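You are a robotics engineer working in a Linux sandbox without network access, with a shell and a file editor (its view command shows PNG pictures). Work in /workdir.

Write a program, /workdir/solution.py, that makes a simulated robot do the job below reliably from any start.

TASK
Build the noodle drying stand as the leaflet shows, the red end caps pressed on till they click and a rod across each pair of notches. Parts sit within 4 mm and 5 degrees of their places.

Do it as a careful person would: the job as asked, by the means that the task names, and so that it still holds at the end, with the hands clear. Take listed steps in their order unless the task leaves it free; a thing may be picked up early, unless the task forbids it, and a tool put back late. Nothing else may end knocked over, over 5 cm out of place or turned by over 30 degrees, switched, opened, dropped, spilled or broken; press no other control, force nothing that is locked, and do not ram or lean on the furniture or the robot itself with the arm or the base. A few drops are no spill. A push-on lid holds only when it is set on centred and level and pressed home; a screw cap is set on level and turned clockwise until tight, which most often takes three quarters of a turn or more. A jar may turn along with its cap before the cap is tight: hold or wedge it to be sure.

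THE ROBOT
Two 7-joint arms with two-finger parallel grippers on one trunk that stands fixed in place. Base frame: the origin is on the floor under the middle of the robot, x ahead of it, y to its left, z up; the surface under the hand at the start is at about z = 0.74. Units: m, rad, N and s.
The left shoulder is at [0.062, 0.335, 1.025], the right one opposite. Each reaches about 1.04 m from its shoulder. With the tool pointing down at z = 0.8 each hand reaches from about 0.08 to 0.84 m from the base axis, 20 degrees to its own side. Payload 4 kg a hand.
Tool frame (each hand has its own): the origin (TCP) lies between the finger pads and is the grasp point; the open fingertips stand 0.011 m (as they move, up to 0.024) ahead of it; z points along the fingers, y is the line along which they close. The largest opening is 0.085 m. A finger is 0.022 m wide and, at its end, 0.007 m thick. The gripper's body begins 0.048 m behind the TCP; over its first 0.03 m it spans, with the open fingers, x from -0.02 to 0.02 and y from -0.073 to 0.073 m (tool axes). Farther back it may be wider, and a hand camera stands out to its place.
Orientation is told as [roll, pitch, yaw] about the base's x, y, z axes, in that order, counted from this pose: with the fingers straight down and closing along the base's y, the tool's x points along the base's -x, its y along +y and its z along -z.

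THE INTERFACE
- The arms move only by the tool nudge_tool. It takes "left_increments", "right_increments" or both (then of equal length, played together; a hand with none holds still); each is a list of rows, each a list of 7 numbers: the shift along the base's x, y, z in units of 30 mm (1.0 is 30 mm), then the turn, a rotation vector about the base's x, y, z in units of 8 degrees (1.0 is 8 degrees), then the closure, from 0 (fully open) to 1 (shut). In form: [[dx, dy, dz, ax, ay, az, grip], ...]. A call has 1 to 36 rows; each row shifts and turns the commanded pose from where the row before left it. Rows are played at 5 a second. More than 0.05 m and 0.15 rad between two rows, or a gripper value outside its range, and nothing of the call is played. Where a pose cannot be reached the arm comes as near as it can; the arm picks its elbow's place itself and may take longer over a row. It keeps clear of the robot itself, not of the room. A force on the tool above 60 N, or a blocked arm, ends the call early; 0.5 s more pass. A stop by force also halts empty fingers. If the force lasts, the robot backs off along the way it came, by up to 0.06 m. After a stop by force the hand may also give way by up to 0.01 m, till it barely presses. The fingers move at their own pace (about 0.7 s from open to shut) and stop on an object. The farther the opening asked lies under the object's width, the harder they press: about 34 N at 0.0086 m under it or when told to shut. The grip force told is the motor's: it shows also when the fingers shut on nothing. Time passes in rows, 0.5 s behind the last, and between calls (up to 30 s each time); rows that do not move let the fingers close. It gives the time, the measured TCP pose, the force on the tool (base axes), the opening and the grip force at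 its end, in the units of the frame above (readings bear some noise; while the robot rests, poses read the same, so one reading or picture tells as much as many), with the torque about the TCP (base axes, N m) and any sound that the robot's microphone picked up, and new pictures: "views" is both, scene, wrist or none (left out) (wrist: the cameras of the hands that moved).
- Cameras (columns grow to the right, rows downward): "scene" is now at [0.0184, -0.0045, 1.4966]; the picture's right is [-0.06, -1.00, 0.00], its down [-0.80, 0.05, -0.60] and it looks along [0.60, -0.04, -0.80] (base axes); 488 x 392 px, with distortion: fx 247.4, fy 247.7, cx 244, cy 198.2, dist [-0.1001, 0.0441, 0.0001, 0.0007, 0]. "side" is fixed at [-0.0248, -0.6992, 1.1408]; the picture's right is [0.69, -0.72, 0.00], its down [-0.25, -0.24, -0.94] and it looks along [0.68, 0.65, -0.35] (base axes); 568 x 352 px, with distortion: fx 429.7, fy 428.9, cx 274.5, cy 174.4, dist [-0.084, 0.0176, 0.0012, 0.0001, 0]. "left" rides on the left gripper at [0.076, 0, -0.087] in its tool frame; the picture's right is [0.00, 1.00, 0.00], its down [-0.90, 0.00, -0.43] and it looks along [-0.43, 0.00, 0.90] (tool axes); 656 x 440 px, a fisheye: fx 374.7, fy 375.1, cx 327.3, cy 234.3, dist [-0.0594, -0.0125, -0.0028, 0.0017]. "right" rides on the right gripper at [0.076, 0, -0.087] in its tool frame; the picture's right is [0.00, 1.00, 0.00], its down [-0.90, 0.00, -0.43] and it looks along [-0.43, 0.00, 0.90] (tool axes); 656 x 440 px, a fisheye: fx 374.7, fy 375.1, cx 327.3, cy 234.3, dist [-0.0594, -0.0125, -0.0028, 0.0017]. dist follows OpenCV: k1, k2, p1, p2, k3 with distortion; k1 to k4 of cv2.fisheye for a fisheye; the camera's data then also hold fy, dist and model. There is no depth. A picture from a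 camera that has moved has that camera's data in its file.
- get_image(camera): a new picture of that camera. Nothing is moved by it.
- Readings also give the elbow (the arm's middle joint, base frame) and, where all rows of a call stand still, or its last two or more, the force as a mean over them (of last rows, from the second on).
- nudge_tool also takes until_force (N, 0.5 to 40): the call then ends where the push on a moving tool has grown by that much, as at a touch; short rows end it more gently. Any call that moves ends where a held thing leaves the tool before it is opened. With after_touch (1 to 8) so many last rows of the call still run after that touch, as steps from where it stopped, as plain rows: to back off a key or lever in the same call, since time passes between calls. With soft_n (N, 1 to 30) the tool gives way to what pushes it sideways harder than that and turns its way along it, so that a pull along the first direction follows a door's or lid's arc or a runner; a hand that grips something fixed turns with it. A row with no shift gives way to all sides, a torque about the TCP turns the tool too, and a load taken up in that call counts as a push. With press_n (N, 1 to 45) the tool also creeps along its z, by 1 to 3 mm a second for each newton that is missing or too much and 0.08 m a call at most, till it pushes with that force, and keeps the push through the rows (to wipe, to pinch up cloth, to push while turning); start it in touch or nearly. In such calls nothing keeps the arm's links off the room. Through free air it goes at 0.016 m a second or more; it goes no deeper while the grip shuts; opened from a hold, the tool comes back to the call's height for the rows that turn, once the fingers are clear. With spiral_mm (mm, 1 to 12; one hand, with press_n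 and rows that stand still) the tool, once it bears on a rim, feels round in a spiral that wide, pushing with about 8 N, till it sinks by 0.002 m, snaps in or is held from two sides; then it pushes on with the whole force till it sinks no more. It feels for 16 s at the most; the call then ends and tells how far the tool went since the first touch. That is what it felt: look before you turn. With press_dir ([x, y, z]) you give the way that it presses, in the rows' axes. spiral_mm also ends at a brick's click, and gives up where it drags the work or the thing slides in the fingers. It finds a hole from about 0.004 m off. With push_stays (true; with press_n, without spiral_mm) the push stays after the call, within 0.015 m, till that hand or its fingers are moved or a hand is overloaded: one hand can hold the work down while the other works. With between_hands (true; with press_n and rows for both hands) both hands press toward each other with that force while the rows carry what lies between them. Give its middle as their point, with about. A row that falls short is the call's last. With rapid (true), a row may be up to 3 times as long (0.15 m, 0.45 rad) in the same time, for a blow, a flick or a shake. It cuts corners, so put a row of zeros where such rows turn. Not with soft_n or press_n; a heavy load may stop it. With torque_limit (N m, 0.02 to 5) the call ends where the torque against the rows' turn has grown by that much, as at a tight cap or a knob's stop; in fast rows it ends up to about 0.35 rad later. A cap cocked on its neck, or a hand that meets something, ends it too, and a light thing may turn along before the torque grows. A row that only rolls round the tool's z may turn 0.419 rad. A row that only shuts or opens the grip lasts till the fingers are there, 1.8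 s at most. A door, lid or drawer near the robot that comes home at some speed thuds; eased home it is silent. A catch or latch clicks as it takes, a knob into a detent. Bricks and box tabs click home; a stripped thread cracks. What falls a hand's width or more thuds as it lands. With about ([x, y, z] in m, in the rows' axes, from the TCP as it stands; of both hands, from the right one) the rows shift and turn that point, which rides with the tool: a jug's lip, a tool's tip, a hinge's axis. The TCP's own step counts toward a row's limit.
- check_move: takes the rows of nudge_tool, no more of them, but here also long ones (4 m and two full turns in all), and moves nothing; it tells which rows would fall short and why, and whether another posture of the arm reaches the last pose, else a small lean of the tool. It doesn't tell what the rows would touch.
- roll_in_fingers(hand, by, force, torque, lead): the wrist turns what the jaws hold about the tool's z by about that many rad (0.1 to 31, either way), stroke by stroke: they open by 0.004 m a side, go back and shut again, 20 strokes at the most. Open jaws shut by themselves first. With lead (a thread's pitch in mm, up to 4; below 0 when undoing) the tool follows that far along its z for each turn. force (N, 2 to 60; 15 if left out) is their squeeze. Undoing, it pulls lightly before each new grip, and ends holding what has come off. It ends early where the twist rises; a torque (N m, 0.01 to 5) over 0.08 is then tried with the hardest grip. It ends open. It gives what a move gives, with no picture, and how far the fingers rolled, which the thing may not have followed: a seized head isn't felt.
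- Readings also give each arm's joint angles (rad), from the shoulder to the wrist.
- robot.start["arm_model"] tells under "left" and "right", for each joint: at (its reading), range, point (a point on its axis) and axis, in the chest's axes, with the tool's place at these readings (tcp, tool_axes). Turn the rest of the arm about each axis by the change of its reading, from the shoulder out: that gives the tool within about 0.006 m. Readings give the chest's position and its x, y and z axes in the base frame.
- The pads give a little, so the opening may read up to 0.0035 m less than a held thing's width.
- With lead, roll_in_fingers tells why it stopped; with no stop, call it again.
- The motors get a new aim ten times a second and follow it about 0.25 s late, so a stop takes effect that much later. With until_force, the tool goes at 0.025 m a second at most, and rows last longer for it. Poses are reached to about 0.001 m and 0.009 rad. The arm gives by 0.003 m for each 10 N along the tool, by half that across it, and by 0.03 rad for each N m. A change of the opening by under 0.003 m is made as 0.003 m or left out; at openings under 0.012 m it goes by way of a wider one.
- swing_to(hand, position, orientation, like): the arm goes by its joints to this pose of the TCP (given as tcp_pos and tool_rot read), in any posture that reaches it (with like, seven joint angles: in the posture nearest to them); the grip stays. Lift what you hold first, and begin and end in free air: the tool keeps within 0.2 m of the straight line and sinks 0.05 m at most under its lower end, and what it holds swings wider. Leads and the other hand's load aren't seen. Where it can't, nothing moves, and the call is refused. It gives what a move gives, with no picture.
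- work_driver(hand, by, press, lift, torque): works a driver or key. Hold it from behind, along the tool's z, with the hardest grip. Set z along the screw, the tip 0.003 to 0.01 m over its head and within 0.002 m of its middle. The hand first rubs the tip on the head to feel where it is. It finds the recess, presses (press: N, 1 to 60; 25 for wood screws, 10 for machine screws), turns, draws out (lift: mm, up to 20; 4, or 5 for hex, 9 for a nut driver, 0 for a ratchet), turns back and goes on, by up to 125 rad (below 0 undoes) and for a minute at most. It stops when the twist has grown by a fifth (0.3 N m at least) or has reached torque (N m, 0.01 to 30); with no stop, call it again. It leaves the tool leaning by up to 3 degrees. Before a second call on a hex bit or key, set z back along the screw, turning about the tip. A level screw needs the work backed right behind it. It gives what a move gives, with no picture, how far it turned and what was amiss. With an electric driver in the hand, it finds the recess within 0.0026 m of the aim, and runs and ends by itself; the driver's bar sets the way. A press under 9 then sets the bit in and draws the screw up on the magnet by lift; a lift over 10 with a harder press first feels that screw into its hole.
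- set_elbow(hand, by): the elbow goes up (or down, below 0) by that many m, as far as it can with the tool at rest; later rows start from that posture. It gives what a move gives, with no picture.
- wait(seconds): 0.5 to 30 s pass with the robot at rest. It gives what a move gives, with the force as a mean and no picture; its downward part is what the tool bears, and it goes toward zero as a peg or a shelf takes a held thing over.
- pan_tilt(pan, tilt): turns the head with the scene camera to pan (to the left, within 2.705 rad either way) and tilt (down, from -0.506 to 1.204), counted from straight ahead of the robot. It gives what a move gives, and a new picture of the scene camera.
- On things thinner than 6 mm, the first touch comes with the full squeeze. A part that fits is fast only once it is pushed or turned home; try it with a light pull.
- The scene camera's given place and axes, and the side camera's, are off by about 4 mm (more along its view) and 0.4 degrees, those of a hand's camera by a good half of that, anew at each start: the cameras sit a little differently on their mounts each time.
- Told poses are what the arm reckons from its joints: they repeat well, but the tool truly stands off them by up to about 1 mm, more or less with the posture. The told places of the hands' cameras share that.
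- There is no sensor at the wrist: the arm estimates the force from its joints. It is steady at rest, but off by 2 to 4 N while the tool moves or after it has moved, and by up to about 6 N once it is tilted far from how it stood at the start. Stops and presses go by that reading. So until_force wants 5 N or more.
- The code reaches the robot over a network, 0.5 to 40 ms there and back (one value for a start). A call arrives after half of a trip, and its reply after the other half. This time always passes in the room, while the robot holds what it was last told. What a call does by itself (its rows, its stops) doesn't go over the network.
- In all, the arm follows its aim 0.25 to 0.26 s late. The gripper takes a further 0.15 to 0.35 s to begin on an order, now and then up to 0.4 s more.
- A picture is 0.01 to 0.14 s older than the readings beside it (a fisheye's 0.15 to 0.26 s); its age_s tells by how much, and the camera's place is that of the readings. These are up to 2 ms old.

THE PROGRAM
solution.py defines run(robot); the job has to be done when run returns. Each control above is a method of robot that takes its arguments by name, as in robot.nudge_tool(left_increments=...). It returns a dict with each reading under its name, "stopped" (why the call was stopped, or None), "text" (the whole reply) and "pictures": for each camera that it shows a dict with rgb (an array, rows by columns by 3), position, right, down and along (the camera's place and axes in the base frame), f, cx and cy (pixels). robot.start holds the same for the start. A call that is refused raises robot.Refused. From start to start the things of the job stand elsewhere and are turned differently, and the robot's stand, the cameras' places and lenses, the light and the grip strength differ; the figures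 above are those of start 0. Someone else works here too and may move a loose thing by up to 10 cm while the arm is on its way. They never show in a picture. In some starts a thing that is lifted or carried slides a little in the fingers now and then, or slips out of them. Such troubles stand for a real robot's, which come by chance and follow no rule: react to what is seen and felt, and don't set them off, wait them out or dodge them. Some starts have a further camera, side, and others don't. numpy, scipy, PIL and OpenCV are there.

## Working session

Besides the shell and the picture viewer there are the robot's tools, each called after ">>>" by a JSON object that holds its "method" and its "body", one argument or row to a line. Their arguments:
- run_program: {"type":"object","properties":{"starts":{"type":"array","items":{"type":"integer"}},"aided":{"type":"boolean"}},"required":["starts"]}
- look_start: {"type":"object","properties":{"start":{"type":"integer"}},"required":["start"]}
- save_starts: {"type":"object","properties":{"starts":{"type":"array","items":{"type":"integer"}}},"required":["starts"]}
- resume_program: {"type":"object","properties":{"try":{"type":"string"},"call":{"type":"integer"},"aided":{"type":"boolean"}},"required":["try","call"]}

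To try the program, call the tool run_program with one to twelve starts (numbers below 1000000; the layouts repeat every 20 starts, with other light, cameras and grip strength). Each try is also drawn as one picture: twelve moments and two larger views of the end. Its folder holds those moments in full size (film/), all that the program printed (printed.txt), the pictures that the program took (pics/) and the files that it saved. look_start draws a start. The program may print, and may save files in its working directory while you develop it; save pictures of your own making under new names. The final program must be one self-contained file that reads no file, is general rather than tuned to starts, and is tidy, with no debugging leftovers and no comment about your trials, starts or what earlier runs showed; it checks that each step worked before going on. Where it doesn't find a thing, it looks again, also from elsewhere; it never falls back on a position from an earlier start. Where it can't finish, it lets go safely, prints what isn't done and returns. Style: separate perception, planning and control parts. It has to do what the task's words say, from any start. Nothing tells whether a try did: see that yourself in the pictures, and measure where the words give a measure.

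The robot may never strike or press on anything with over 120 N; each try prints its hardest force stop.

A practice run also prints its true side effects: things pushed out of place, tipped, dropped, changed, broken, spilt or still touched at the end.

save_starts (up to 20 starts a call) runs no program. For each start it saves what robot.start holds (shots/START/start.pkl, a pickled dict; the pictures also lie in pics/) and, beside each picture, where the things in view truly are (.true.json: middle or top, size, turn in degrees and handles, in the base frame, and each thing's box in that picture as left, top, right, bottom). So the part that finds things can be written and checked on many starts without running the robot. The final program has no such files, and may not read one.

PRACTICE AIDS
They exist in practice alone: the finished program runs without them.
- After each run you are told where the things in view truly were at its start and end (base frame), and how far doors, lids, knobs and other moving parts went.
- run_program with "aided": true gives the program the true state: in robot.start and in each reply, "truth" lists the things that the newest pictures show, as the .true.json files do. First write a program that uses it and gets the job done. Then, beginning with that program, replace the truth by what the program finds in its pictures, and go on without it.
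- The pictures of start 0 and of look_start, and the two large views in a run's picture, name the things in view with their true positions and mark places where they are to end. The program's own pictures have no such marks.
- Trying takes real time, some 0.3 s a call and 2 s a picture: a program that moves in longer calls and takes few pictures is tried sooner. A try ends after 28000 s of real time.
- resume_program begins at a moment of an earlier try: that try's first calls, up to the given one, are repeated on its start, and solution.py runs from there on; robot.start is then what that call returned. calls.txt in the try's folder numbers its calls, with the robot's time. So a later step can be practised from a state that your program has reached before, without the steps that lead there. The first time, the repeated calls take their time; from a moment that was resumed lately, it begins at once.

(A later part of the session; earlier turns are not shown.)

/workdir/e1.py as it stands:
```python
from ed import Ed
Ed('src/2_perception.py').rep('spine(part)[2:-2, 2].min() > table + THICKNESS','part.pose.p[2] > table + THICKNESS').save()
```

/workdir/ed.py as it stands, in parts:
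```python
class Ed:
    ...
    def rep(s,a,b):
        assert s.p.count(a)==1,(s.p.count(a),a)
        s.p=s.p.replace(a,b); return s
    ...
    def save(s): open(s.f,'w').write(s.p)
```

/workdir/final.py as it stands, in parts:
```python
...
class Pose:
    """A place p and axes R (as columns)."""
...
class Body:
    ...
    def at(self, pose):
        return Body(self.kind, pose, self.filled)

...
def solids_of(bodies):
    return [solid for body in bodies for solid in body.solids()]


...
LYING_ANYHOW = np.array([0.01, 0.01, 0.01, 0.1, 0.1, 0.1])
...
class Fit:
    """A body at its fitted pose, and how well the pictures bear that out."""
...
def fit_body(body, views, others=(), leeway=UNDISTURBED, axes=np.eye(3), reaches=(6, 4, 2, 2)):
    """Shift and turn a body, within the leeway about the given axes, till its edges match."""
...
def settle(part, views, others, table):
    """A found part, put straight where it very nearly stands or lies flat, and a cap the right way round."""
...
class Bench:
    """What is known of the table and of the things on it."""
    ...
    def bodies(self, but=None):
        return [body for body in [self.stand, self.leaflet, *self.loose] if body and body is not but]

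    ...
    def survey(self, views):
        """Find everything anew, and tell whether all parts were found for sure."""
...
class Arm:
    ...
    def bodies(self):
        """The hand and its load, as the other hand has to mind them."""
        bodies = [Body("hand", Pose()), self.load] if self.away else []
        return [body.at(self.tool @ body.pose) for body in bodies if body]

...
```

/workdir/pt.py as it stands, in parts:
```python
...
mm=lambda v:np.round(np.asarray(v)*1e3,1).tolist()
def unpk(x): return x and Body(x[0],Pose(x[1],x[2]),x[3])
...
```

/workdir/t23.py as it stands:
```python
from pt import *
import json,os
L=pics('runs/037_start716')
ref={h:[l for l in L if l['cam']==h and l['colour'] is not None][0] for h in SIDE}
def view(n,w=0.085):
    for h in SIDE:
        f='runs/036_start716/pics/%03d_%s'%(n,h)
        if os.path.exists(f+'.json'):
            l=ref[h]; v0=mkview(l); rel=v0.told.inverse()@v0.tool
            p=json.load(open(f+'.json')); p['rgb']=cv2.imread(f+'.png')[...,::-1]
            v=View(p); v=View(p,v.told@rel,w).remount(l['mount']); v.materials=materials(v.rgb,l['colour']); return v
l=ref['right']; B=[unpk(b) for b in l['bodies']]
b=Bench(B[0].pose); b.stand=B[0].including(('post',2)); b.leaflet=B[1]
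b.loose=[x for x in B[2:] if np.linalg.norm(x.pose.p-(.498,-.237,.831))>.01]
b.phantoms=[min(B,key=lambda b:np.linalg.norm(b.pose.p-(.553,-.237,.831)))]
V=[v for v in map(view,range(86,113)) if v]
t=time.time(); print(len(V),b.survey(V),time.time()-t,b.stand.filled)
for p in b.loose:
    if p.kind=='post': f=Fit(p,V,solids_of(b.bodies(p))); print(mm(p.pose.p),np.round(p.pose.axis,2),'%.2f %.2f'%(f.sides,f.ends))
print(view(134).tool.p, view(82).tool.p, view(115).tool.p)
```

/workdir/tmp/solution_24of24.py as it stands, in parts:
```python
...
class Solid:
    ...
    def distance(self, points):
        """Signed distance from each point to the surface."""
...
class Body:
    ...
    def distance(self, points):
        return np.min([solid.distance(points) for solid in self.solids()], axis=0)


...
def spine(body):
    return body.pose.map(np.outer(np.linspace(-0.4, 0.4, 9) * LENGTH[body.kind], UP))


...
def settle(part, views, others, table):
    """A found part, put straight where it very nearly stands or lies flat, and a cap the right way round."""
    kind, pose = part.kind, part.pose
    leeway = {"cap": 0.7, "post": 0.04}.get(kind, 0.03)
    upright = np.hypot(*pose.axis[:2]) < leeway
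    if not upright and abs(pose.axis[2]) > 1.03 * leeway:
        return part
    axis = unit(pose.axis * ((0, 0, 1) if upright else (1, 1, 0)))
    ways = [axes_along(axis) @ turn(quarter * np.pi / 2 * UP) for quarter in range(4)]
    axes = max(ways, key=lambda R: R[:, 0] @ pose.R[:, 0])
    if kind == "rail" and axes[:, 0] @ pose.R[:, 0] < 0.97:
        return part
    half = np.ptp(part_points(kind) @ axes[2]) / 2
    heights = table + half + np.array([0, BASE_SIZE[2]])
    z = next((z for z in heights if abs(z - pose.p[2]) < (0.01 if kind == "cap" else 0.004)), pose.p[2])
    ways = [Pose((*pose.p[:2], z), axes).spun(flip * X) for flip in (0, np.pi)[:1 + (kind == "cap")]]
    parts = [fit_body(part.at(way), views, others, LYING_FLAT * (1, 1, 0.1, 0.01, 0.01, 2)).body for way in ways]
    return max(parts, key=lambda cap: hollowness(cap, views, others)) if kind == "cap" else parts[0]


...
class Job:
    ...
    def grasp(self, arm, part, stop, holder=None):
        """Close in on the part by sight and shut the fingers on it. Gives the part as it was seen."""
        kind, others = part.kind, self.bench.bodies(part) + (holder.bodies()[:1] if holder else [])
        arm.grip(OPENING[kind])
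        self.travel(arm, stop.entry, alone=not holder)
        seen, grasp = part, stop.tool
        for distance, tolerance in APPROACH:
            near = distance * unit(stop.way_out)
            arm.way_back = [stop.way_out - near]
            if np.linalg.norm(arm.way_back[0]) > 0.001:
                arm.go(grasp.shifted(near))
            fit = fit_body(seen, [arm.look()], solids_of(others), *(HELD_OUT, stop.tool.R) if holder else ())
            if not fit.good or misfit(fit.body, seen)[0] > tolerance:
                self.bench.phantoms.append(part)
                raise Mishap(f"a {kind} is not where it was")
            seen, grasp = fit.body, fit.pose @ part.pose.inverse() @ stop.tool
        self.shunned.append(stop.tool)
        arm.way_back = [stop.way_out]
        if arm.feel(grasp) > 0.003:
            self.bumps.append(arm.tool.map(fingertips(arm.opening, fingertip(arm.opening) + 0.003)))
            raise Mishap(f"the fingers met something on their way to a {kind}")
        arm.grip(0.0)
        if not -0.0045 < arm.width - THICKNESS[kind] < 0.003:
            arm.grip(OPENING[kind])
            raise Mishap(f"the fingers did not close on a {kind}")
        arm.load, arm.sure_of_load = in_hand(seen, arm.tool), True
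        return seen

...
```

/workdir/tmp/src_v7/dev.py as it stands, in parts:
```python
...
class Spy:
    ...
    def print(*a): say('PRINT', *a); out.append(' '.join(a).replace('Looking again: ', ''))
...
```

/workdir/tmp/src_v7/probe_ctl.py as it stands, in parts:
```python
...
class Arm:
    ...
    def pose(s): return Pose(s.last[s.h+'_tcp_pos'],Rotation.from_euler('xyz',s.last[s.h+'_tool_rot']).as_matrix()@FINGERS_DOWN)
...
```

```bash
cd /workdir && ls runs/036_start716/pics | grep png | sed -n 1,25p | tr '\n' ' '; cat > t24.py <<'E'
exec(open('t23.py').read().split("l=ref['right']; B")[0])
l=ref['right']; B=[unpk(b) for b in l['bodies']]
N=sorted(int(f.split('/')[-1][:3]) for f in glob.glob('runs/036_start716/pics/0[0-5]*_[lr]*.png'))
N=[n for n in N if 0<n<56]; V=[view(n) for n in N[5:10]+N[15:20]]
b=Bench(B[0].pose); b.leaflet=B[1]
print(b.survey(V))
for p in b.loose:
    if p.kind=='post': f=Fit(p,V,solids_of(b.bodies(p))); print(mm(p.pose.p),np.round(p.pose.axis,2),'%.2f %.2f'%(f.sides,f.ends))
p=min(b.loose,key=lambda b:np.linalg.norm(b.pose.p-(.553,-.237,.831))); O=solids_of(b.bodies(p))
for z in np.arange(.826,.842,.002):
    f=fit_body(p.at(Pose((*p.pose.p[:2],z))),V,O,LYING_ANYHOW); print('%.3f'%z,mm(f.pose.p),'%.2f %.2f'%(f.sides,f.ends),'settled',mm(settle(f.body,V,O,b.table).pose.p))
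for n in (82,134):
    f=fit_body(p.at(Pose((*p.pose.p[:2],.8364))),[view(n,.029)],O); print(n,mm(f.pose.p),'%.2f %.2f'%(f.sides,f.ends),f.good)
E
python t24.py
```

```text
000_left.png 000_right.png 000_scene.png 000_side.png 004_scene.png 006_left.png 009_left.png 011_left.png 014_left.png 016_left.png 019_left.png 021_left.png 024_left.png 026_left.png 029_left.png 033_right.png 035_right.png 038_right.png 040_right.png 043_right.png 045_right.png 048_right.png 050_right.png 053_right.png 055_right.png True
[442.3, -237.4, 830.3] [-0.  0.  1.] 0.86 0.82
[497.0, -238.1, 830.3] [ 0. -0.  1.] 0.92 0.69
[553.0, -237.4, 830.3] [0. 0. 1.] 0.87 0.66
[607.7, -237.1, 830.3] [0. 0. 1.] 0.69 0.68
0.826 [553.0, -237.1, 832.0] 0.88 0.63 settled [553.0, -237.4, 830.3]
0.828 [553.0, -237.1, 832.0] 0.88 0.63 settled [553.0, -237.4, 830.3]
0.830 [553.0, -237.1, 832.0] 0.88 0.63 settled [553.0, -237.4, 830.3]
0.832 [553.0, -237.1, 832.0] 0.88 0.64 settled [553.0, -237.4, 830.3]
0.834 [553.0, -237.1, 832.0] 0.88 0.62 settled [553.0, -237.4, 830.3]
0.836 [553.1, -237.2, 836.4] 0.84 0.57 settled [553.1, -237.1, 836.4]
0.838 [553.1, -237.2, 836.5] 0.85 0.58 settled [553.1, -237.0, 836.5]
0.840 [553.1, -237.3, 836.8] 0.85 0.53 settled [553.1, -237.2, 836.8]
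0.842 [553.0, -237.2, 838.2] 0.83 0.41 settled [553.0, -237.5, 838.2]
82 [553.0, -237.4, 836.0] 0.98 0.37 False
134 [551.7, -238.1, 836.3] 0.96 0.37 False
```

```bash
cd /workdir && python - <<'E'
from ed import Ed
Ed('src/2_perception.py').rep('''    z = next((z for z in heights if abs(z - pose.p[2]) < (0.01 if kind == "cap" else 0.004)), pose.p[2])
''','''    stands_free = upright and all(solid.distance(spine(part)).min() > 0 for solid in others)
    doubt = 0.01 if kind == "cap" or stands_free else 0.004
    z = next((z for z in heights if abs(z - pose.p[2]) < doubt), pose.p[2])
''').save()
Ed('src/5_job.py').rep('''        self.shunned.append(stop.tool)
        arm.way_back = [stop.way_out]
''','''        arm.way_back = [stop.way_out]
''').rep('''        seen, grasp = part, stop.tool
''','''        self.shunned.append(stop.tool)
        seen, grasp = part, stop.tool
''').save()
E
python t24.py | tail -12; ./mk.sh; diff tmp/solution_24of24.py solution.py
```

```text
[607.7, -237.1, 830.3] [0. 0. 1.] 0.69 0.68
0.826 [553.0, -237.1, 832.0] 0.88 0.63 settled [553.0, -237.4, 830.3]
0.828 [553.0, -237.1, 832.0] 0.88 0.63 settled [553.0, -237.4, 830.3]
0.830 [553.0, -237.1, 832.0] 0.88 0.63 settled [553.0, -237.4, 830.3]
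0.832 [553.0, -237.1, 832.0] 0.88 0.64 settled [553.0, -237.4, 830.3]
0.834 [553.0, -237.1, 832.0] 0.88 0.62 settled [553.0, -237.4, 830.3]
0.836 [553.1, -237.2, 836.4] 0.84 0.57 settled [553.0, -237.4, 830.3]
0.838 [553.1, -237.2, 836.5] 0.85 0.58 settled [553.0, -237.4, 830.3]
0.840 [553.1, -237.3, 836.8] 0.85 0.53 settled [553.0, -237.4, 830.3]
0.842 [553.0, -237.2, 838.2] 0.83 0.41 settled [553.0, -237.4, 830.3]
82 [553.0, -237.4, 836.0] 0.98 0.37 False
134 [551.7, -238.1, 836.3] 0.96 0.37 False
2336 final.py
972c972,974
<     z = next((z for z in heights if abs(z - pose.p[2]) < (0.01 if kind == "cap" else 0.004)), pose.p[2])
---
>     stands_free = upright and all(solid.distance(spine(part)).min() > 0 for solid in others)
>     doubt = 0.01 if kind == "cap" or stands_free else 0.004
>     z = next((z for z in heights if abs(z - pose.p[2]) < doubt), pose.p[2])
2009a2012
>         self.shunned.append(stop.tool)
2021d2023
<         self.shunned.append(stop.tool)
```

>>> {"method": "run_program", "body": {
  "starts": [804,805,806,807,808,809,810,811,812,813,814,816],
  "aided": false
}}

```text
start 804: the program ran to its end; ended at 597 s after 387 calls; force stops 0; side effects: none; picture: runs/038_start804/film.png
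truly, at the start (base frame, m): wooden base middle [0.537, -0.036, 0.755], turned -93.0 degrees; post middle [0.608, -0.337, 0.831], turned -90.0 degrees; post middle [0.553, -0.337, 0.831], turned -90.0 degrees; post middle [0.498, -0.337, 0.831], turned -90.0 degrees; post middle [0.443, -0.337, 0.831], turned -90.0 degrees; notched rail middle [0.409, -0.051, 0.75], turned -93.0 degrees; notched rail middle [0.332, -0.008, 0.75], turned -90.0 degrees; noodle rod middle [0.483, 0.134, 0.758], turned -90.0 degrees; noodle rod middle [0.471, 0.169, 0.758], turned -91.0 degrees; noodle rod middle [0.483, 0.206, 0.758], turned -90.0 degrees; noodle rod middle [0.483, 0.24, 0.758], turned -90.0 degrees; noodle rod middle [0.483, 0.278, 0.758], turned -90.0 degrees; noodle rod middle [0.506, 0.352, 0.746], turned -101.0 degrees; red end cap middle [0.613, -0.263, 0.751], turned 108.0 degrees; red end cap middle [0.568, -0.268, 0.751], turned -69.0 degrees; red end cap middle [0.478, -0.266, 0.751], turned 166.0 degrees
truly, at the end (base frame, m): wooden base middle [0.537, -0.036, 0.755], turned -93.0 degrees; post middle [0.471, -0.155, 0.836], turned -91.0 degrees; post middle [0.602, 0.082, 0.836], turned -92.0 degrees; post middle [0.482, 0.088, 0.836], turned -93.0 degrees; post middle [0.59, -0.161, 0.836], turned -92.0 degrees; notched rail middle [0.596, -0.039, 0.905], turned -93.0 degrees; notched rail middle [0.476, -0.033, 0.905], turned -93.0 degrees; noodle rod middle [0.541, 0.054, 0.913], turned -93.0 degrees; noodle rod middle [0.539, 0.017, 0.913], turned -93.0 degrees; noodle rod middle [0.536, -0.018, 0.913], turned -93.0 degrees; noodle rod middle [0.535, -0.054, 0.913], turned -93.0 degrees; noodle rod middle [0.534, -0.09, 0.913], turned -93.0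 degrees; noodle rod middle [0.531, -0.126, 0.913], turned -93.0 degrees; red end cap middle [0.482, 0.088, 0.926], turned 135.0 degrees; red end cap middle [0.59, -0.161, 0.926], turned -71.0 degrees; red end cap middle [0.602, 0.083, 0.926], turned 163.0 degrees
The stand is built.

start 805: the program ran to its end; ended at 948 s after 519 calls; force stops 0; side effects: none; picture: runs/038_start805/film.png
truly, at the start (base frame, m): wooden base middle [0.434, 0.011, 0.755], turned -88.0 degrees; post middle [0.508, -0.287, 0.831], turned -90.0 degrees; post middle [0.453, -0.287, 0.831], turned -90.0 degrees; post middle [0.398, -0.287, 0.831], turned -90.0 degrees; post middle [0.343, -0.287, 0.831], turned -90.0 degrees; notched rail middle [0.301, -0.012, 0.75], turned -88.0 degrees; notched rail middle [0.247, 0.038, 0.75], turned 91.0 degrees; noodle rod middle [0.383, 0.184, 0.758], turned -90.0 degrees; noodle rod middle [0.375, 0.22, 0.758], turned -90.0 degrees; noodle rod middle [0.383, 0.256, 0.758], turned -90.0 degrees; noodle rod middle [0.383, 0.29, 0.758], turned -90.0 degrees; noodle rod middle [0.366, 0.327, 0.758], turned -89.0 degrees; noodle rod middle [0.392, 0.397, 0.746], turned -98.0 degrees; red end cap middle [0.632, -0.241, 0.751], turned -24.0 degrees; red end cap middle [0.271, -0.216, 0.751], turned -81.0 degrees; red end cap middle [0.358, -0.191, 0.751], turned -137.0 degrees
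truly, at the end (base frame, m): wooden base middle [0.437, 0.012, 0.755], turned -87.0 degrees; post middle [0.491, 0.137, 0.836], turned -87.0 degrees; post middle [0.371, 0.131, 0.836], turned -87.0 degrees; post middle [0.502, -0.107, 0.836], turned -80.0 degrees; post middle [0.382, -0.112, 0.836], turned -82.0 degrees; notched rail middle [0.497, 0.015, 0.905], turned -87.0 degrees; notched rail middle [0.377, 0.009, 0.905], turned 93.0 degrees; noodle rod middle [0.432, 0.102, 0.913], turned -88.0 degrees; noodle rod middle [0.435, 0.066, 0.913], turned 93.0 degrees; noodle rod middle [0.436, 0.03, 0.913], turned -87.0 degrees; noodle rod middle [0.437, -0.006, 0.913], turned -87.0 degrees; noodle rod middle [0.44, -0.042, 0.913], turned -87.0 degrees; noodle rod middle [0.442, -0.078, 0.913], turned -87.0 degrees; red end cap middle [0.502, -0.107, 0.926], turned -21.0 degrees; red end cap middle [0.382, -0.112, 0.926], turned -57.0 degrees; red end cap middle [0.371, 0.132, 0.926], turned -164.0 degrees
Looking again: a cap slipped out of the fingers.
Looking again: the arm fell short of a pose.
The stand is built.

start 806: the program ran to its end; ended at 679 s after 393 calls; force stops 0; side effects: none; picture: runs/038_start806/film.png
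truly, at the start (base frame, m): wooden base middle [0.433, -0.133, 0.755], turned -92.0 degrees; post middle [0.508, -0.437, 0.831], turned -90.0 degrees; post middle [0.453, -0.437, 0.831], turned -90.0 degrees; post middle [0.398, -0.437, 0.831], turned -90.0 degrees; post middle [0.343, -0.437, 0.831], turned -90.0 degrees; notched rail middle [0.314, -0.157, 0.75], turned -88.0 degrees; notched rail middle [0.246, -0.19, 0.75], turned -88.0 degrees; noodle rod middle [0.383, 0.034, 0.758], turned -90.0 degrees; noodle rod middle [0.39, 0.07, 0.758], turned -90.0 degrees; noodle rod middle [0.404, 0.106, 0.758], turned -89.0 degrees; noodle rod middle [0.383, 0.14, 0.758], turned -90.0 degrees; noodle rod middle [0.374, 0.175, 0.758], turned -90.0 degrees; noodle rod middle [0.387, 0.261, 0.746], turned -85.0 degrees; red end cap middle [0.429, -0.37, 0.751], turned -22.0 degrees; red end cap middle [0.394, -0.325, 0.751], turned -113.0 degrees; red end cap middle [0.34, -0.351, 0.751], turned -101.0 degrees
truly, at the end (base frame, m): wooden base middle [0.434, -0.133, 0.755], turned -92.0 degrees; post middle [0.497, -0.013, 0.836], turned -91.0 degrees; post middle [0.377, -0.01, 0.836], turned -92.0 degrees; post middle [0.49, -0.257, 0.836], turned -85.0 degrees; post middle [0.37, -0.253, 0.836], turned -91.0 degrees; notched rail middle [0.494, -0.135, 0.905], turned -92.0 degrees; notched rail middle [0.374, -0.132, 0.905], turned -92.0 degrees; noodle rod middle [0.437, -0.044, 0.913], turned -92.0 degrees; noodle rod middle [0.436, -0.08, 0.913], turned -92.0 degrees; noodle rod middle [0.434, -0.115, 0.913], turned -92.0 degrees; noodle rod middle [0.434, -0.152, 0.913], turned -92.0 degrees; noodle rod middle [0.432, -0.188, 0.913], turned -92.0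 degrees; noodle rod middle [0.432, -0.223, 0.913], turned -91.0 degrees; red end cap middle [0.497, -0.013, 0.926], turned -23.0 degrees; red end cap middle [0.377, -0.01, 0.926], turned -174.0 degrees; red end cap middle [0.49, -0.257, 0.926], turned -13.0 degrees
The stand is built.

start 807: the program ran to its end; ended at 654 s after 417 calls; force stops 0; side effects: none; picture: runs/038_start807/film.png
truly, at the start (base frame, m): wooden base middle [0.477, -0.096, 0.755], turned -87.0 degrees; post middle [0.558, -0.387, 0.831], turned -90.0 degrees; post middle [0.503, -0.387, 0.831], turned -90.0 degrees; post middle [0.448, -0.387, 0.831], turned -90.0 degrees; post middle [0.393, -0.387, 0.831], turned -90.0 degrees; notched rail middle [0.355, -0.084, 0.75], turned -92.0 degrees; notched rail middle [0.301, -0.111, 0.75], turned -86.0 degrees; noodle rod middle [0.433, 0.084, 0.758], turned -90.0 degrees; noodle rod middle [0.433, 0.12, 0.758], turned -90.0 degrees; noodle rod middle [0.426, 0.154, 0.758], turned -90.0 degrees; noodle rod middle [0.433, 0.19, 0.758], turned -90.0 degrees; noodle rod middle [0.417, 0.227, 0.758], turned -90.0 degrees; noodle rod middle [0.431, 0.304, 0.746], turned -86.0 degrees; red end cap middle [0.562, -0.427, 0.751], turned -82.0 degrees; red end cap middle [0.498, -0.313, 0.751], turned -9.0 degrees; red end cap middle [0.344, -0.312, 0.751], turned -75.0 degrees
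truly, at the end (base frame, m): wooden base middle [0.477, -0.096, 0.755], turned -87.0 degrees; post middle [0.543, -0.215, 0.836], turned -87.0 degrees; post middle [0.531, 0.029, 0.836], turned -87.0 degrees; post middle [0.411, 0.023, 0.836], turned -77.0 degrees; post middle [0.423, -0.221, 0.836], turned -87.0 degrees; notched rail middle [0.538, -0.093, 0.905], turned -87.0 degrees; notched rail middle [0.417, -0.099, 0.905], turned -87.0 degrees; noodle rod middle [0.473, -0.006, 0.913], turned -87.0 degrees; noodle rod middle [0.475, -0.042, 0.913], turned -87.0 degrees; noodle rod middle [0.476, -0.078, 0.913], turned -87.0 degrees; noodle rod middle [0.479, -0.114, 0.913], turned -87.0 degrees; noodle rod middle [0.48, -0.15, 0.913], turned -87.0 degrees; noodle rod middle [0.481, -0.186, 0.913], turned -87.0 degrees; red end cap middle [0.531, 0.029, 0.926], turned -78.0 degrees; red end cap middle [0.41, 0.023, 0.926], turned -7.0 degrees; red end cap middle [0.543, -0.215, 0.926], turned -11.0 degrees
Looking again: a post slipped out of the fingers.
The stand is built.

start 808: the program ran to its end; ended at 668 s after 420 calls; force stops 0; side effects: none; picture: runs/038_start808/film.png
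truly, at the start (base frame, m): wooden base middle [0.536, -0.169, 0.755], turned -90.0 degrees; post middle [0.608, -0.437, 0.831], turned -90.0 degrees; post middle [0.553, -0.437, 0.831], turned -90.0 degrees; post middle [0.498, -0.437, 0.831], turned -90.0 degrees; post middle [0.443, -0.437, 0.831], turned -90.0 degrees; notched rail middle [0.408, -0.155, 0.75], turned -87.0 degrees; notched rail middle [0.34, -0.135, 0.75], turned -92.0 degrees; noodle rod middle [0.483, 0.034, 0.758], turned -90.0 degrees; noodle rod middle [0.474, 0.069, 0.758], turned -89.0 degrees; noodle rod middle [0.483, 0.106, 0.758], turned -90.0 degrees; noodle rod middle [0.483, 0.14, 0.758], turned -90.0 degrees; noodle rod middle [0.483, 0.178, 0.758], turned -90.0 degrees; noodle rod middle [0.458, 0.255, 0.746], turned -74.0 degrees; red end cap middle [0.624, -0.375, 0.751], turned -102.0 degrees; red end cap middle [0.556, -0.374, 0.751], turned -88.0 degrees; red end cap middle [0.383, -0.336, 0.751], turned -94.0 degrees
truly, at the end (base frame, m): wooden base middle [0.536, -0.169, 0.755], turned -90.0 degrees; post middle [0.475, -0.29, 0.836], turned -90.0 degrees; post middle [0.476, -0.046, 0.836], turned -90.0 degrees; post middle [0.596, -0.047, 0.836], turned -101.0 degrees; post middle [0.596, -0.291, 0.836], turned -91.0 degrees; notched rail middle [0.597, -0.168, 0.905], turned -90.0 degrees; notched rail middle [0.476, -0.168, 0.905], turned -90.0 degrees; noodle rod middle [0.536, -0.115, 0.913], turned -90.0 degrees; noodle rod middle [0.535, -0.079, 0.913], turned -90.0 degrees; noodle rod middle [0.535, -0.151, 0.913], turned -90.0 degrees; noodle rod middle [0.536, -0.186, 0.913], turned -90.0 degrees; noodle rod middle [0.536, -0.258, 0.913], turned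 -90.0 degrees; noodle rod middle [0.535, -0.222, 0.913], turned -90.0 degrees; red end cap middle [0.596, -0.291, 0.926], turned -72.0 degrees; red end cap middle [0.597, -0.047, 0.926], turned -87.0 degrees; red end cap middle [0.475, -0.291, 0.926], turned -125.0 degrees
Looking again: a post slipped out of the fingers.
The stand is built.

start 809: the program ran to its end; ended at 648 s after 410 calls; force stops 0; side effects: none; picture: runs/038_start809/film.png
truly, at the start (base frame, m): wooden base middle [0.533, -0.047, 0.755], turned -90.0 degrees; post middle [0.608, -0.337, 0.831], turned -90.0 degrees; post middle [0.553, -0.337, 0.831], turned -90.0 degrees; post middle [0.498, -0.337, 0.831], turned -90.0 degrees; post middle [0.443, -0.337, 0.831], turned -90.0 degrees; notched rail middle [0.417, -0.065, 0.75], turned -93.0 degrees; notched rail middle [0.345, -0.139, 0.75], turned -90.0 degrees; noodle rod middle [0.482, 0.132, 0.758], turned -90.0 degrees; noodle rod middle [0.471, 0.17, 0.758], turned -91.0 degrees; noodle rod middle [0.483, 0.206, 0.758], turned -90.0 degrees; noodle rod middle [0.545, 0.241, 0.758], turned -87.0 degrees; noodle rod middle [0.483, 0.278, 0.758], turned -90.0 degrees; noodle rod middle [0.483, 0.312, 0.758], turned -90.0 degrees; red end cap middle [0.568, -0.266, 0.751], turned -119.0 degrees; red end cap middle [0.396, -0.273, 0.751], turned 114.0 degrees; red end cap middle [0.458, -0.283, 0.751], turned -103.0 degrees
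truly, at the end (base frame, m): wooden base middle [0.533, -0.047, 0.755], turned -90.0 degrees; post middle [0.473, -0.169, 0.836], turned -89.0 degrees; post middle [0.473, 0.075, 0.836], turned -60.0 degrees; post middle [0.593, 0.075, 0.836], turned 120.0 degrees; post middle [0.593, -0.169, 0.836], turned -90.0 degrees; notched rail middle [0.473, -0.047, 0.905], turned -90.0 degrees; notched rail middle [0.593, -0.047, 0.905], turned -90.0 degrees; noodle rod middle [0.534, 0.043, 0.913], turned -90.0 degrees; noodle rod middle [0.533, 0.007, 0.913], turned -90.0 degrees; noodle rod middle [0.534, -0.029, 0.913], turned -90.0 degrees; noodle rod middle [0.533, -0.065, 0.913], turned -90.0 degrees; noodle rod middle [0.532, -0.102, 0.913], turned -90.0 degrees; noodle rod middle [0.533, -0.138, 0.913], turned -90.0 degrees; red end cap middle [0.473, 0.075, 0.926], turned -119.0 degrees; red end cap middle [0.593, -0.169, 0.926], turned 108.0 degrees; red end cap middle [0.593, 0.075, 0.926], turned -103.0 degrees
Looking again: a cap is not where it was.
The stand is built.

start 810: the program ran to its end; ended at 610 s after 386 calls; force stops 0; side effects: none; picture: runs/038_start810/film.png
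truly, at the start (base frame, m): wooden base middle [0.493, -0.085, 0.755], turned -90.0 degrees; post middle [0.558, -0.387, 0.831], turned -90.0 degrees; post middle [0.503, -0.387, 0.831], turned -90.0 degrees; post middle [0.448, -0.387, 0.831], turned -90.0 degrees; post middle [0.393, -0.387, 0.831], turned -90.0 degrees; notched rail middle [0.361, -0.109, 0.75], turned -86.0 degrees; notched rail middle [0.295, -0.092, 0.75], turned -95.0 degrees; noodle rod middle [0.433, 0.084, 0.758], turned -90.0 degrees; noodle rod middle [0.433, 0.12, 0.758], turned -90.0 degrees; noodle rod middle [0.449, 0.156, 0.758], turned -90.0 degrees; noodle rod middle [0.433, 0.19, 0.758], turned -90.0 degrees; noodle rod middle [0.433, 0.228, 0.758], turned -90.0 degrees; noodle rod middle [0.458, 0.304, 0.746], turned -110.0 degrees; red end cap middle [0.702, -0.384, 0.751], turned 163.0 degrees; red end cap middle [0.467, -0.302, 0.751], turned 15.0 degrees; red end cap middle [0.419, -0.284, 0.751], turned 116.0 degrees
truly, at the end (base frame, m): wooden base middle [0.494, -0.083, 0.755], turned -90.0 degrees; post middle [0.554, -0.205, 0.836], turned -90.0 degrees; post middle [0.554, 0.039, 0.836], turned -84.0 degrees; post middle [0.434, 0.039, 0.836], turned -90.0 degrees; post middle [0.434, -0.205, 0.836], turned -90.0 degrees; notched rail middle [0.554, -0.083, 0.905], turned -90.0 degrees; notched rail middle [0.434, -0.083, 0.905], turned -90.0 degrees; noodle rod middle [0.494, 0.007, 0.913], turned -90.0 degrees; noodle rod middle [0.494, -0.029, 0.913], turned -90.0 degrees; noodle rod middle [0.494, -0.065, 0.913], turned -90.0 degrees; noodle rod middle [0.494, -0.101, 0.913], turned -90.0 degrees; noodle rod middle [0.492, -0.137, 0.913], turned -90.0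 degrees; noodle rod middle [0.493, -0.172, 0.913], turned -90.0 degrees; red end cap middle [0.434, 0.039, 0.926], turned 163.0 degrees; red end cap middle [0.554, 0.039, 0.926], turned -15.0 degrees; red end cap middle [0.554, -0.205, 0.926], turned 86.0 degrees
The stand is built.

start 811: the program ran to its end; ended at 760 s after 444 calls; force stops 0; side effects: none; picture: runs/038_start811/film.png
truly, at the start (base frame, m): wooden base middle [0.538, 0.066, 0.755], turned -93.0 degrees; post middle [0.608, -0.237, 0.831], turned -90.0 degrees; post middle [0.553, -0.237, 0.831], turned -90.0 degrees; post middle [0.498, -0.237, 0.831], turned -90.0 degrees; post middle [0.443, -0.237, 0.831], turned -90.0 degrees; notched rail middle [0.399, 0.045, 0.75], turned -90.0 degrees; notched rail middle [0.344, 0.048, 0.75], turned -93.0 degrees; noodle rod middle [0.483, 0.234, 0.758], turned -90.0 degrees; noodle rod middle [0.483, 0.27, 0.758], turned -90.0 degrees; noodle rod middle [0.483, 0.306, 0.758], turned -90.0 degrees; noodle rod middle [0.492, 0.342, 0.758], turned -90.0 degrees; noodle rod middle [0.481, 0.376, 0.758], turned -90.0 degrees; noodle rod middle [0.494, 0.457, 0.746], turned -93.0 degrees; red end cap middle [0.57, -0.183, 0.751], turned -100.0 degrees; red end cap middle [0.479, -0.128, 0.751], turned 31.0 degrees; red end cap middle [0.346, -0.139, 0.751], turned 7.0 degrees
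truly, at the end (base frame, m): wooden base middle [0.538, 0.066, 0.755], turned -93.0 degrees; post middle [0.471, -0.053, 0.836], turned -94.0 degrees; post middle [0.605, 0.184, 0.836], turned -79.0 degrees; post middle [0.591, -0.06, 0.836], turned -93.0 degrees; post middle [0.485, 0.191, 0.836], turned -93.0 degrees; notched rail middle [0.598, 0.062, 0.905], turned -93.0 degrees; notched rail middle [0.477, 0.069, 0.905], turned -93.0 degrees; noodle rod middle [0.543, 0.155, 0.913], turned -94.0 degrees; noodle rod middle [0.541, 0.119, 0.913], turned -93.0 degrees; noodle rod middle [0.539, 0.083, 0.913], turned -93.0 degrees; noodle rod middle [0.537, 0.047, 0.913], turned -94.0 degrees; noodle rod middle [0.535, 0.011, 0.913], turned -93.0 degrees; noodle rod middle [0.533, -0.024, 0.913], turned -93.0 degrees; red end cap middle [0.591, -0.06, 0.926], turned -103.0 degrees; red end cap middle [0.605, 0.184, 0.926], turned 57.0 degrees; red end cap middle [0.485, 0.191, 0.926], turned 4.0 degrees
Looking again: a rod is not where it was.
The stand is built.

start 812: the program ran to its end; ended at 1331 s after 664 calls; force stops 0; side effects: none; picture: runs/038_start812/film.png
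truly, at the start (base frame, m): wooden base middle [0.483, -0.122, 0.755], turned -95.0 degrees; post middle [0.558, -0.387, 0.831], turned -90.0 degrees; post middle [0.503, -0.387, 0.831], turned -90.0 degrees; post middle [0.448, -0.387, 0.831], turned -90.0 degrees; post middle [0.393, -0.387, 0.831], turned -90.0 degrees; notched rail middle [0.33, -0.089, 0.75], turned -92.0 degrees; notched rail middle [0.285, -0.054, 0.75], turned 90.0 degrees; noodle rod middle [0.429, 0.082, 0.758], turned -90.0 degrees; noodle rod middle [0.433, 0.12, 0.758], turned -90.0 degrees; noodle rod middle [0.433, 0.156, 0.758], turned -90.0 degrees; noodle rod middle [0.433, 0.19, 0.758], turned -90.0 degrees; noodle rod middle [0.433, 0.228, 0.758], turned -90.0 degrees; noodle rod middle [0.484, 0.315, 0.746], turned -100.0 degrees; red end cap middle [0.636, -0.364, 0.751], turned -41.0 degrees; red end cap middle [0.545, -0.315, 0.751], turned -102.0 degrees; red end cap middle [0.462, -0.305, 0.751], turned -105.0 degrees
truly, at the end (base frame, m): wooden base middle [0.483, -0.122, 0.755], turned -95.0 degrees; post middle [0.533, -0.249, 0.836], turned 109.0 degrees; post middle [0.552, -0.005, 0.836], turned -94.0 degrees; post middle [0.433, 0.004, 0.836], turned -95.0 degrees; post middle [0.413, -0.239, 0.836], turned -93.0 degrees; notched rail middle [0.423, -0.118, 0.905], turned -94.0 degrees; notched rail middle [0.543, -0.128, 0.905], turned 86.0 degrees; noodle rod middle [0.429, 0.082, 0.758], turned -90.0 degrees; noodle rod middle [0.433, 0.12, 0.758], turned -90.0 degrees; noodle rod middle [0.433, 0.156, 0.758], turned -90.0 degrees; noodle rod middle [0.433, 0.19, 0.758], turned -90.0 degrees; noodle rod middle [0.433, 0.228, 0.758], turned -90.0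 degrees; noodle rod middle [0.484, 0.315, 0.746], turned -100.0 degrees; red end cap middle [0.433, 0.004, 0.926], turned 15.0 degrees; red end cap middle [0.564, -0.271, 0.751], turned -92.0 degrees; red end cap middle [0.552, -0.006, 0.926], turned -109.0 degrees
Looking again: a post slipped out of the fingers.
Looking again: a rail is not where it was.
Looking again: a cap slipped out of the fingers.
Looking again: no cap was found that can be grasped.
Looking again: no cap was found that can be grasped.
Looking again: no cap was found that can be grasped.
Looking again: no cap was found that can be grasped.
Looking again: no cap was found that can be grasped.
Looking again: no cap was found that can be grasped.
Looking again: no cap was found that can be grasped.
Looking again: no cap was found that can be grasped.
Looking again: no cap was found that can be grasped.
Giving up: too many things went wrong.
Not done: cap 4, rod 1, rod 2, rod 3, rod 4, rod 5, rod 6.

start 813: the program ran to its end; ended at 618 s after 383 calls; force stops 0; side effects: none; picture: runs/038_start813/film.png
truly, at the start (base frame, m): wooden base middle [0.594, 0.005, 0.755], turned -89.0 degrees; post middle [0.658, -0.287, 0.831], turned -90.0 degrees; post middle [0.603, -0.287, 0.831], turned -90.0 degrees; post middle [0.548, -0.287, 0.831], turned -90.0 degrees; post middle [0.493, -0.287, 0.831], turned -90.0 degrees; notched rail middle [0.462, -0.052, 0.75], turned -96.0 degrees; notched rail middle [0.4, 0.01, 0.75], turned -90.0 degrees; noodle rod middle [0.533, 0.184, 0.758], turned -90.0 degrees; noodle rod middle [0.533, 0.22, 0.758], turned -90.0 degrees; noodle rod middle [0.602, 0.254, 0.758], turned -93.0 degrees; noodle rod middle [0.533, 0.29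, 0.758], turned -90.0 degrees; noodle rod middle [0.533, 0.328, 0.758], turned -90.0 degrees; noodle rod middle [0.622, 0.401, 0.746], turned -88.0 degrees; red end cap middle [0.631, -0.223, 0.751], turned 122.0 degrees; red end cap middle [0.53, -0.19, 0.751], turned -70.0 degrees; red end cap middle [0.439, -0.231, 0.751], turned 2.0 degrees
truly, at the end (base frame, m): wooden base middle [0.594, 0.005, 0.755], turned -89.0 degrees; post middle [0.537, -0.118, 0.836], turned -89.0 degrees; post middle [0.657, -0.116, 0.836], turned -89.0 degrees; post middle [0.532, 0.126, 0.836], turned -90.0 degrees; post middle [0.651, 0.128, 0.836], turned -88.0 degrees; notched rail middle [0.654, 0.006, 0.905], turned 91.0 degrees; notched rail middle [0.534, 0.004, 0.905], turned -89.0 degrees; noodle rod middle [0.591, 0.095, 0.913], turned -89.0 degrees; noodle rod middle [0.592, 0.059, 0.913], turned -89.0 degrees; noodle rod middle [0.593, 0.023, 0.913], turned -89.0 degrees; noodle rod middle [0.594, -0.013, 0.913], turned -89.0 degrees; noodle rod middle [0.595, -0.049, 0.913], turned -89.0 degrees; noodle rod middle [0.596, -0.085, 0.913], turned -89.0 degrees; red end cap middle [0.537, -0.118, 0.926], turned 123.0 degrees; red end cap middle [0.532, 0.126, 0.926], turned -99.0 degrees; red end cap middle [0.657, -0.116, 0.926], turned -29.0 degrees
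The stand is built.

start 814: the program ran to its end; ended at 643 s after 414 calls; force stops 0; side effects: none; picture: runs/038_start814/film.png
truly, at the start (base frame, m): wooden base middle [0.483, 0.003, 0.755], turned -90.0 degrees; post middle [0.558, -0.287, 0.831], turned -90.0 degrees; post middle [0.503, -0.287, 0.831], turned -90.0 degrees; post middle [0.448, -0.287, 0.831], turned -90.0 degrees; post middle [0.393, -0.287, 0.831], turned -90.0 degrees; notched rail middle [0.356, 0.001, 0.75], turned -87.0 degrees; notched rail middle [0.296, 0.028, 0.75], turned -93.0 degrees; noodle rod middle [0.433, 0.184, 0.758], turned -90.0 degrees; noodle rod middle [0.455, 0.22, 0.758], turned -89.0 degrees; noodle rod middle [0.433, 0.256, 0.758], turned -90.0 degrees; noodle rod middle [0.433, 0.29, 0.758], turned -90.0 degrees; noodle rod middle [0.454, 0.326, 0.758], turned -91.0 degrees; noodle rod middle [0.454, 0.395, 0.746], turned -90.0 degrees; red end cap middle [0.513, -0.332, 0.751], turned 124.0 degrees; red end cap middle [0.486, -0.218, 0.751], turned -114.0 degrees; red end cap middle [0.347, -0.179, 0.751], turned 86.0 degrees
truly, at the end (base frame, m): wooden base middle [0.483, 0.003, 0.755], turned -90.0 degrees; post middle [0.543, -0.119, 0.836], turned -87.0 degrees; post middle [0.543, 0.126, 0.836], turned -90.0 degrees; post middle [0.423, 0.125, 0.836], turned -90.0 degrees; post middle [0.423, -0.119, 0.836], turned -90.0 degrees; notched rail middle [0.543, 0.003, 0.905], turned -90.0 degrees; notched rail middle [0.423, 0.003, 0.905], turned -90.0 degrees; noodle rod middle [0.484, 0.093, 0.913], turned -90.0 degrees; noodle rod middle [0.485, 0.057, 0.913], turned -90.0 degrees; noodle rod middle [0.482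, 0.021, 0.913], turned -90.0 degrees; noodle rod middle [0.484, -0.014, 0.913], turned -90.0 degrees; noodle rod middle [0.482, -0.051, 0.913], turned 90.0 degrees; noodle rod middle [0.483, -0.086, 0.913], turned -90.0 degrees; red end cap middle [0.423, 0.125, 0.926], turned 126.0 degrees; red end cap middle [0.543, -0.119, 0.926], turned -114.0 degrees; red end cap middle [0.423, -0.119, 0.926], turned 86.0 degrees
Looking again: a rail is not where it was.
The stand is built.

start 816: the program ran to its end; ended at 798 s after 475 calls; force stops 0; side effects: none; picture: runs/038_start816/film.png
truly, at the start (base frame, m): wooden base middle [0.535, 0.058, 0.755], turned -89.0 degrees; post middle [0.608, -0.237, 0.831], turned -90.0 degrees; post middle [0.553, -0.237, 0.831], turned -90.0 degrees; post middle [0.498, -0.237, 0.831], turned -90.0 degrees; post middle [0.443, -0.237, 0.831], turned -90.0 degrees; notched rail middle [0.426, 0.058, 0.75], turned -90.0 degrees; notched rail middle [0.361, 0.034, 0.75], turned -87.0 degrees; noodle rod middle [0.483, 0.234, 0.758], turned -90.0 degrees; noodle rod middle [0.483, 0.27, 0.758], turned -90.0 degrees; noodle rod middle [0.501, 0.306, 0.758], turned -89.0 degrees; noodle rod middle [0.483, 0.34, 0.758], turned -90.0 degrees; noodle rod middle [0.483, 0.378, 0.758], turned -90.0 degrees; noodle rod middle [0.494, 0.44, 0.746], turned -90.0 degrees; red end cap middle [0.755, -0.286, 0.751], turned 168.0 degrees; red end cap middle [0.535, -0.152, 0.751], turned 104.0 degrees; red end cap middle [0.472, -0.14, 0.751], turned -100.0 degrees
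truly, at the end (base frame, m): wooden base middle [0.535, 0.058, 0.755], turned -89.0 degrees; post middle [0.477, -0.065, 0.836], turned -89.0 degrees; post middle [0.593, 0.182, 0.836], turned 30.0 degrees; post middle [0.597, -0.063, 0.836], turned -89.0 degrees; post middle [0.473, 0.179, 0.836], turned -89.0 degrees; notched rail middle [0.475, 0.057, 0.905], turned -89.0 degrees; notched rail middle [0.595, 0.06, 0.905], turned 91.0 degrees; noodle rod middle [0.535, 0.112, 0.913], turned -89.0 degrees; noodle rod middle [0.533, 0.148, 0.913], turned -89.0 degrees; noodle rod middle [0.536, 0.077, 0.913], turned -89.0 degrees; noodle rod middle [0.537, 0.041, 0.913], turned -89.0 degrees; noodle rod middle [0.537, 0.005, 0.913], turned -89.0 degrees; noodle rod middle [0.538, -0.031, 0.913], turned -89.0 degrees; red end cap middle [0.473, 0.179, 0.926], turned -162.0 degrees; red end cap middle [0.477, -0.065, 0.926], turned 122.0 degrees; red end cap middle [0.597, -0.063, 0.926], turned -130.0 degrees
Looking again: a post slipped out of the fingers.
Looking again: a cap is not where it was.
The stand is built.
```

```bash
cd /workdir && cp solution.py tmp/solution_v8.py && cp -r src tmp/src_v8 && python - <<'E'
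import glob,cv2,numpy as np,json
d='runs/038_start812'
f=sorted(glob.glob(d+'/pics/*.png'),key=lambda s:int(s.split('/')[-1].split('_')[0]))
print(' '.join(x.split('/')[-1][:5] for x in f[-50:]))
f=[x for x in f if 'right' in x]
sel=[f[i] for i in (-12,-11,-8,-5,-4,-1)]
ims=[]
for x in sel:
    im=cv2.imread(x); cv2.putText(im,x.split('/')[-1][:3],(5,25),0,0.8,(0,255,255),2); ims.append(cv2.resize(im,(525,352),interpolation=cv2.INTER_AREA))
cv2.imwrite('tmp/a.png',np.vstack([np.hstack(ims[i:i+3]) for i in range(0,6,3)]))
E
```

```text
611_l 613_l 615_l 617_l 619_l 621_l 623_l 625_l 628_l 630_l 632_l 635_r 637_r 639_r 641_r 643_r 645_r 647_r 649_r 651_r 653_r 657_l 659_l 661_l 663_l 665_l 667_l 669_l 671_l 673_l 675_l 678_r 680_r 682_r 684_r 686_r 689_r 691_r 694_r 696_r 698_r 700_r 702_r 705_l 707_l 709_l 711_l 713_l 715_l 717_l
```

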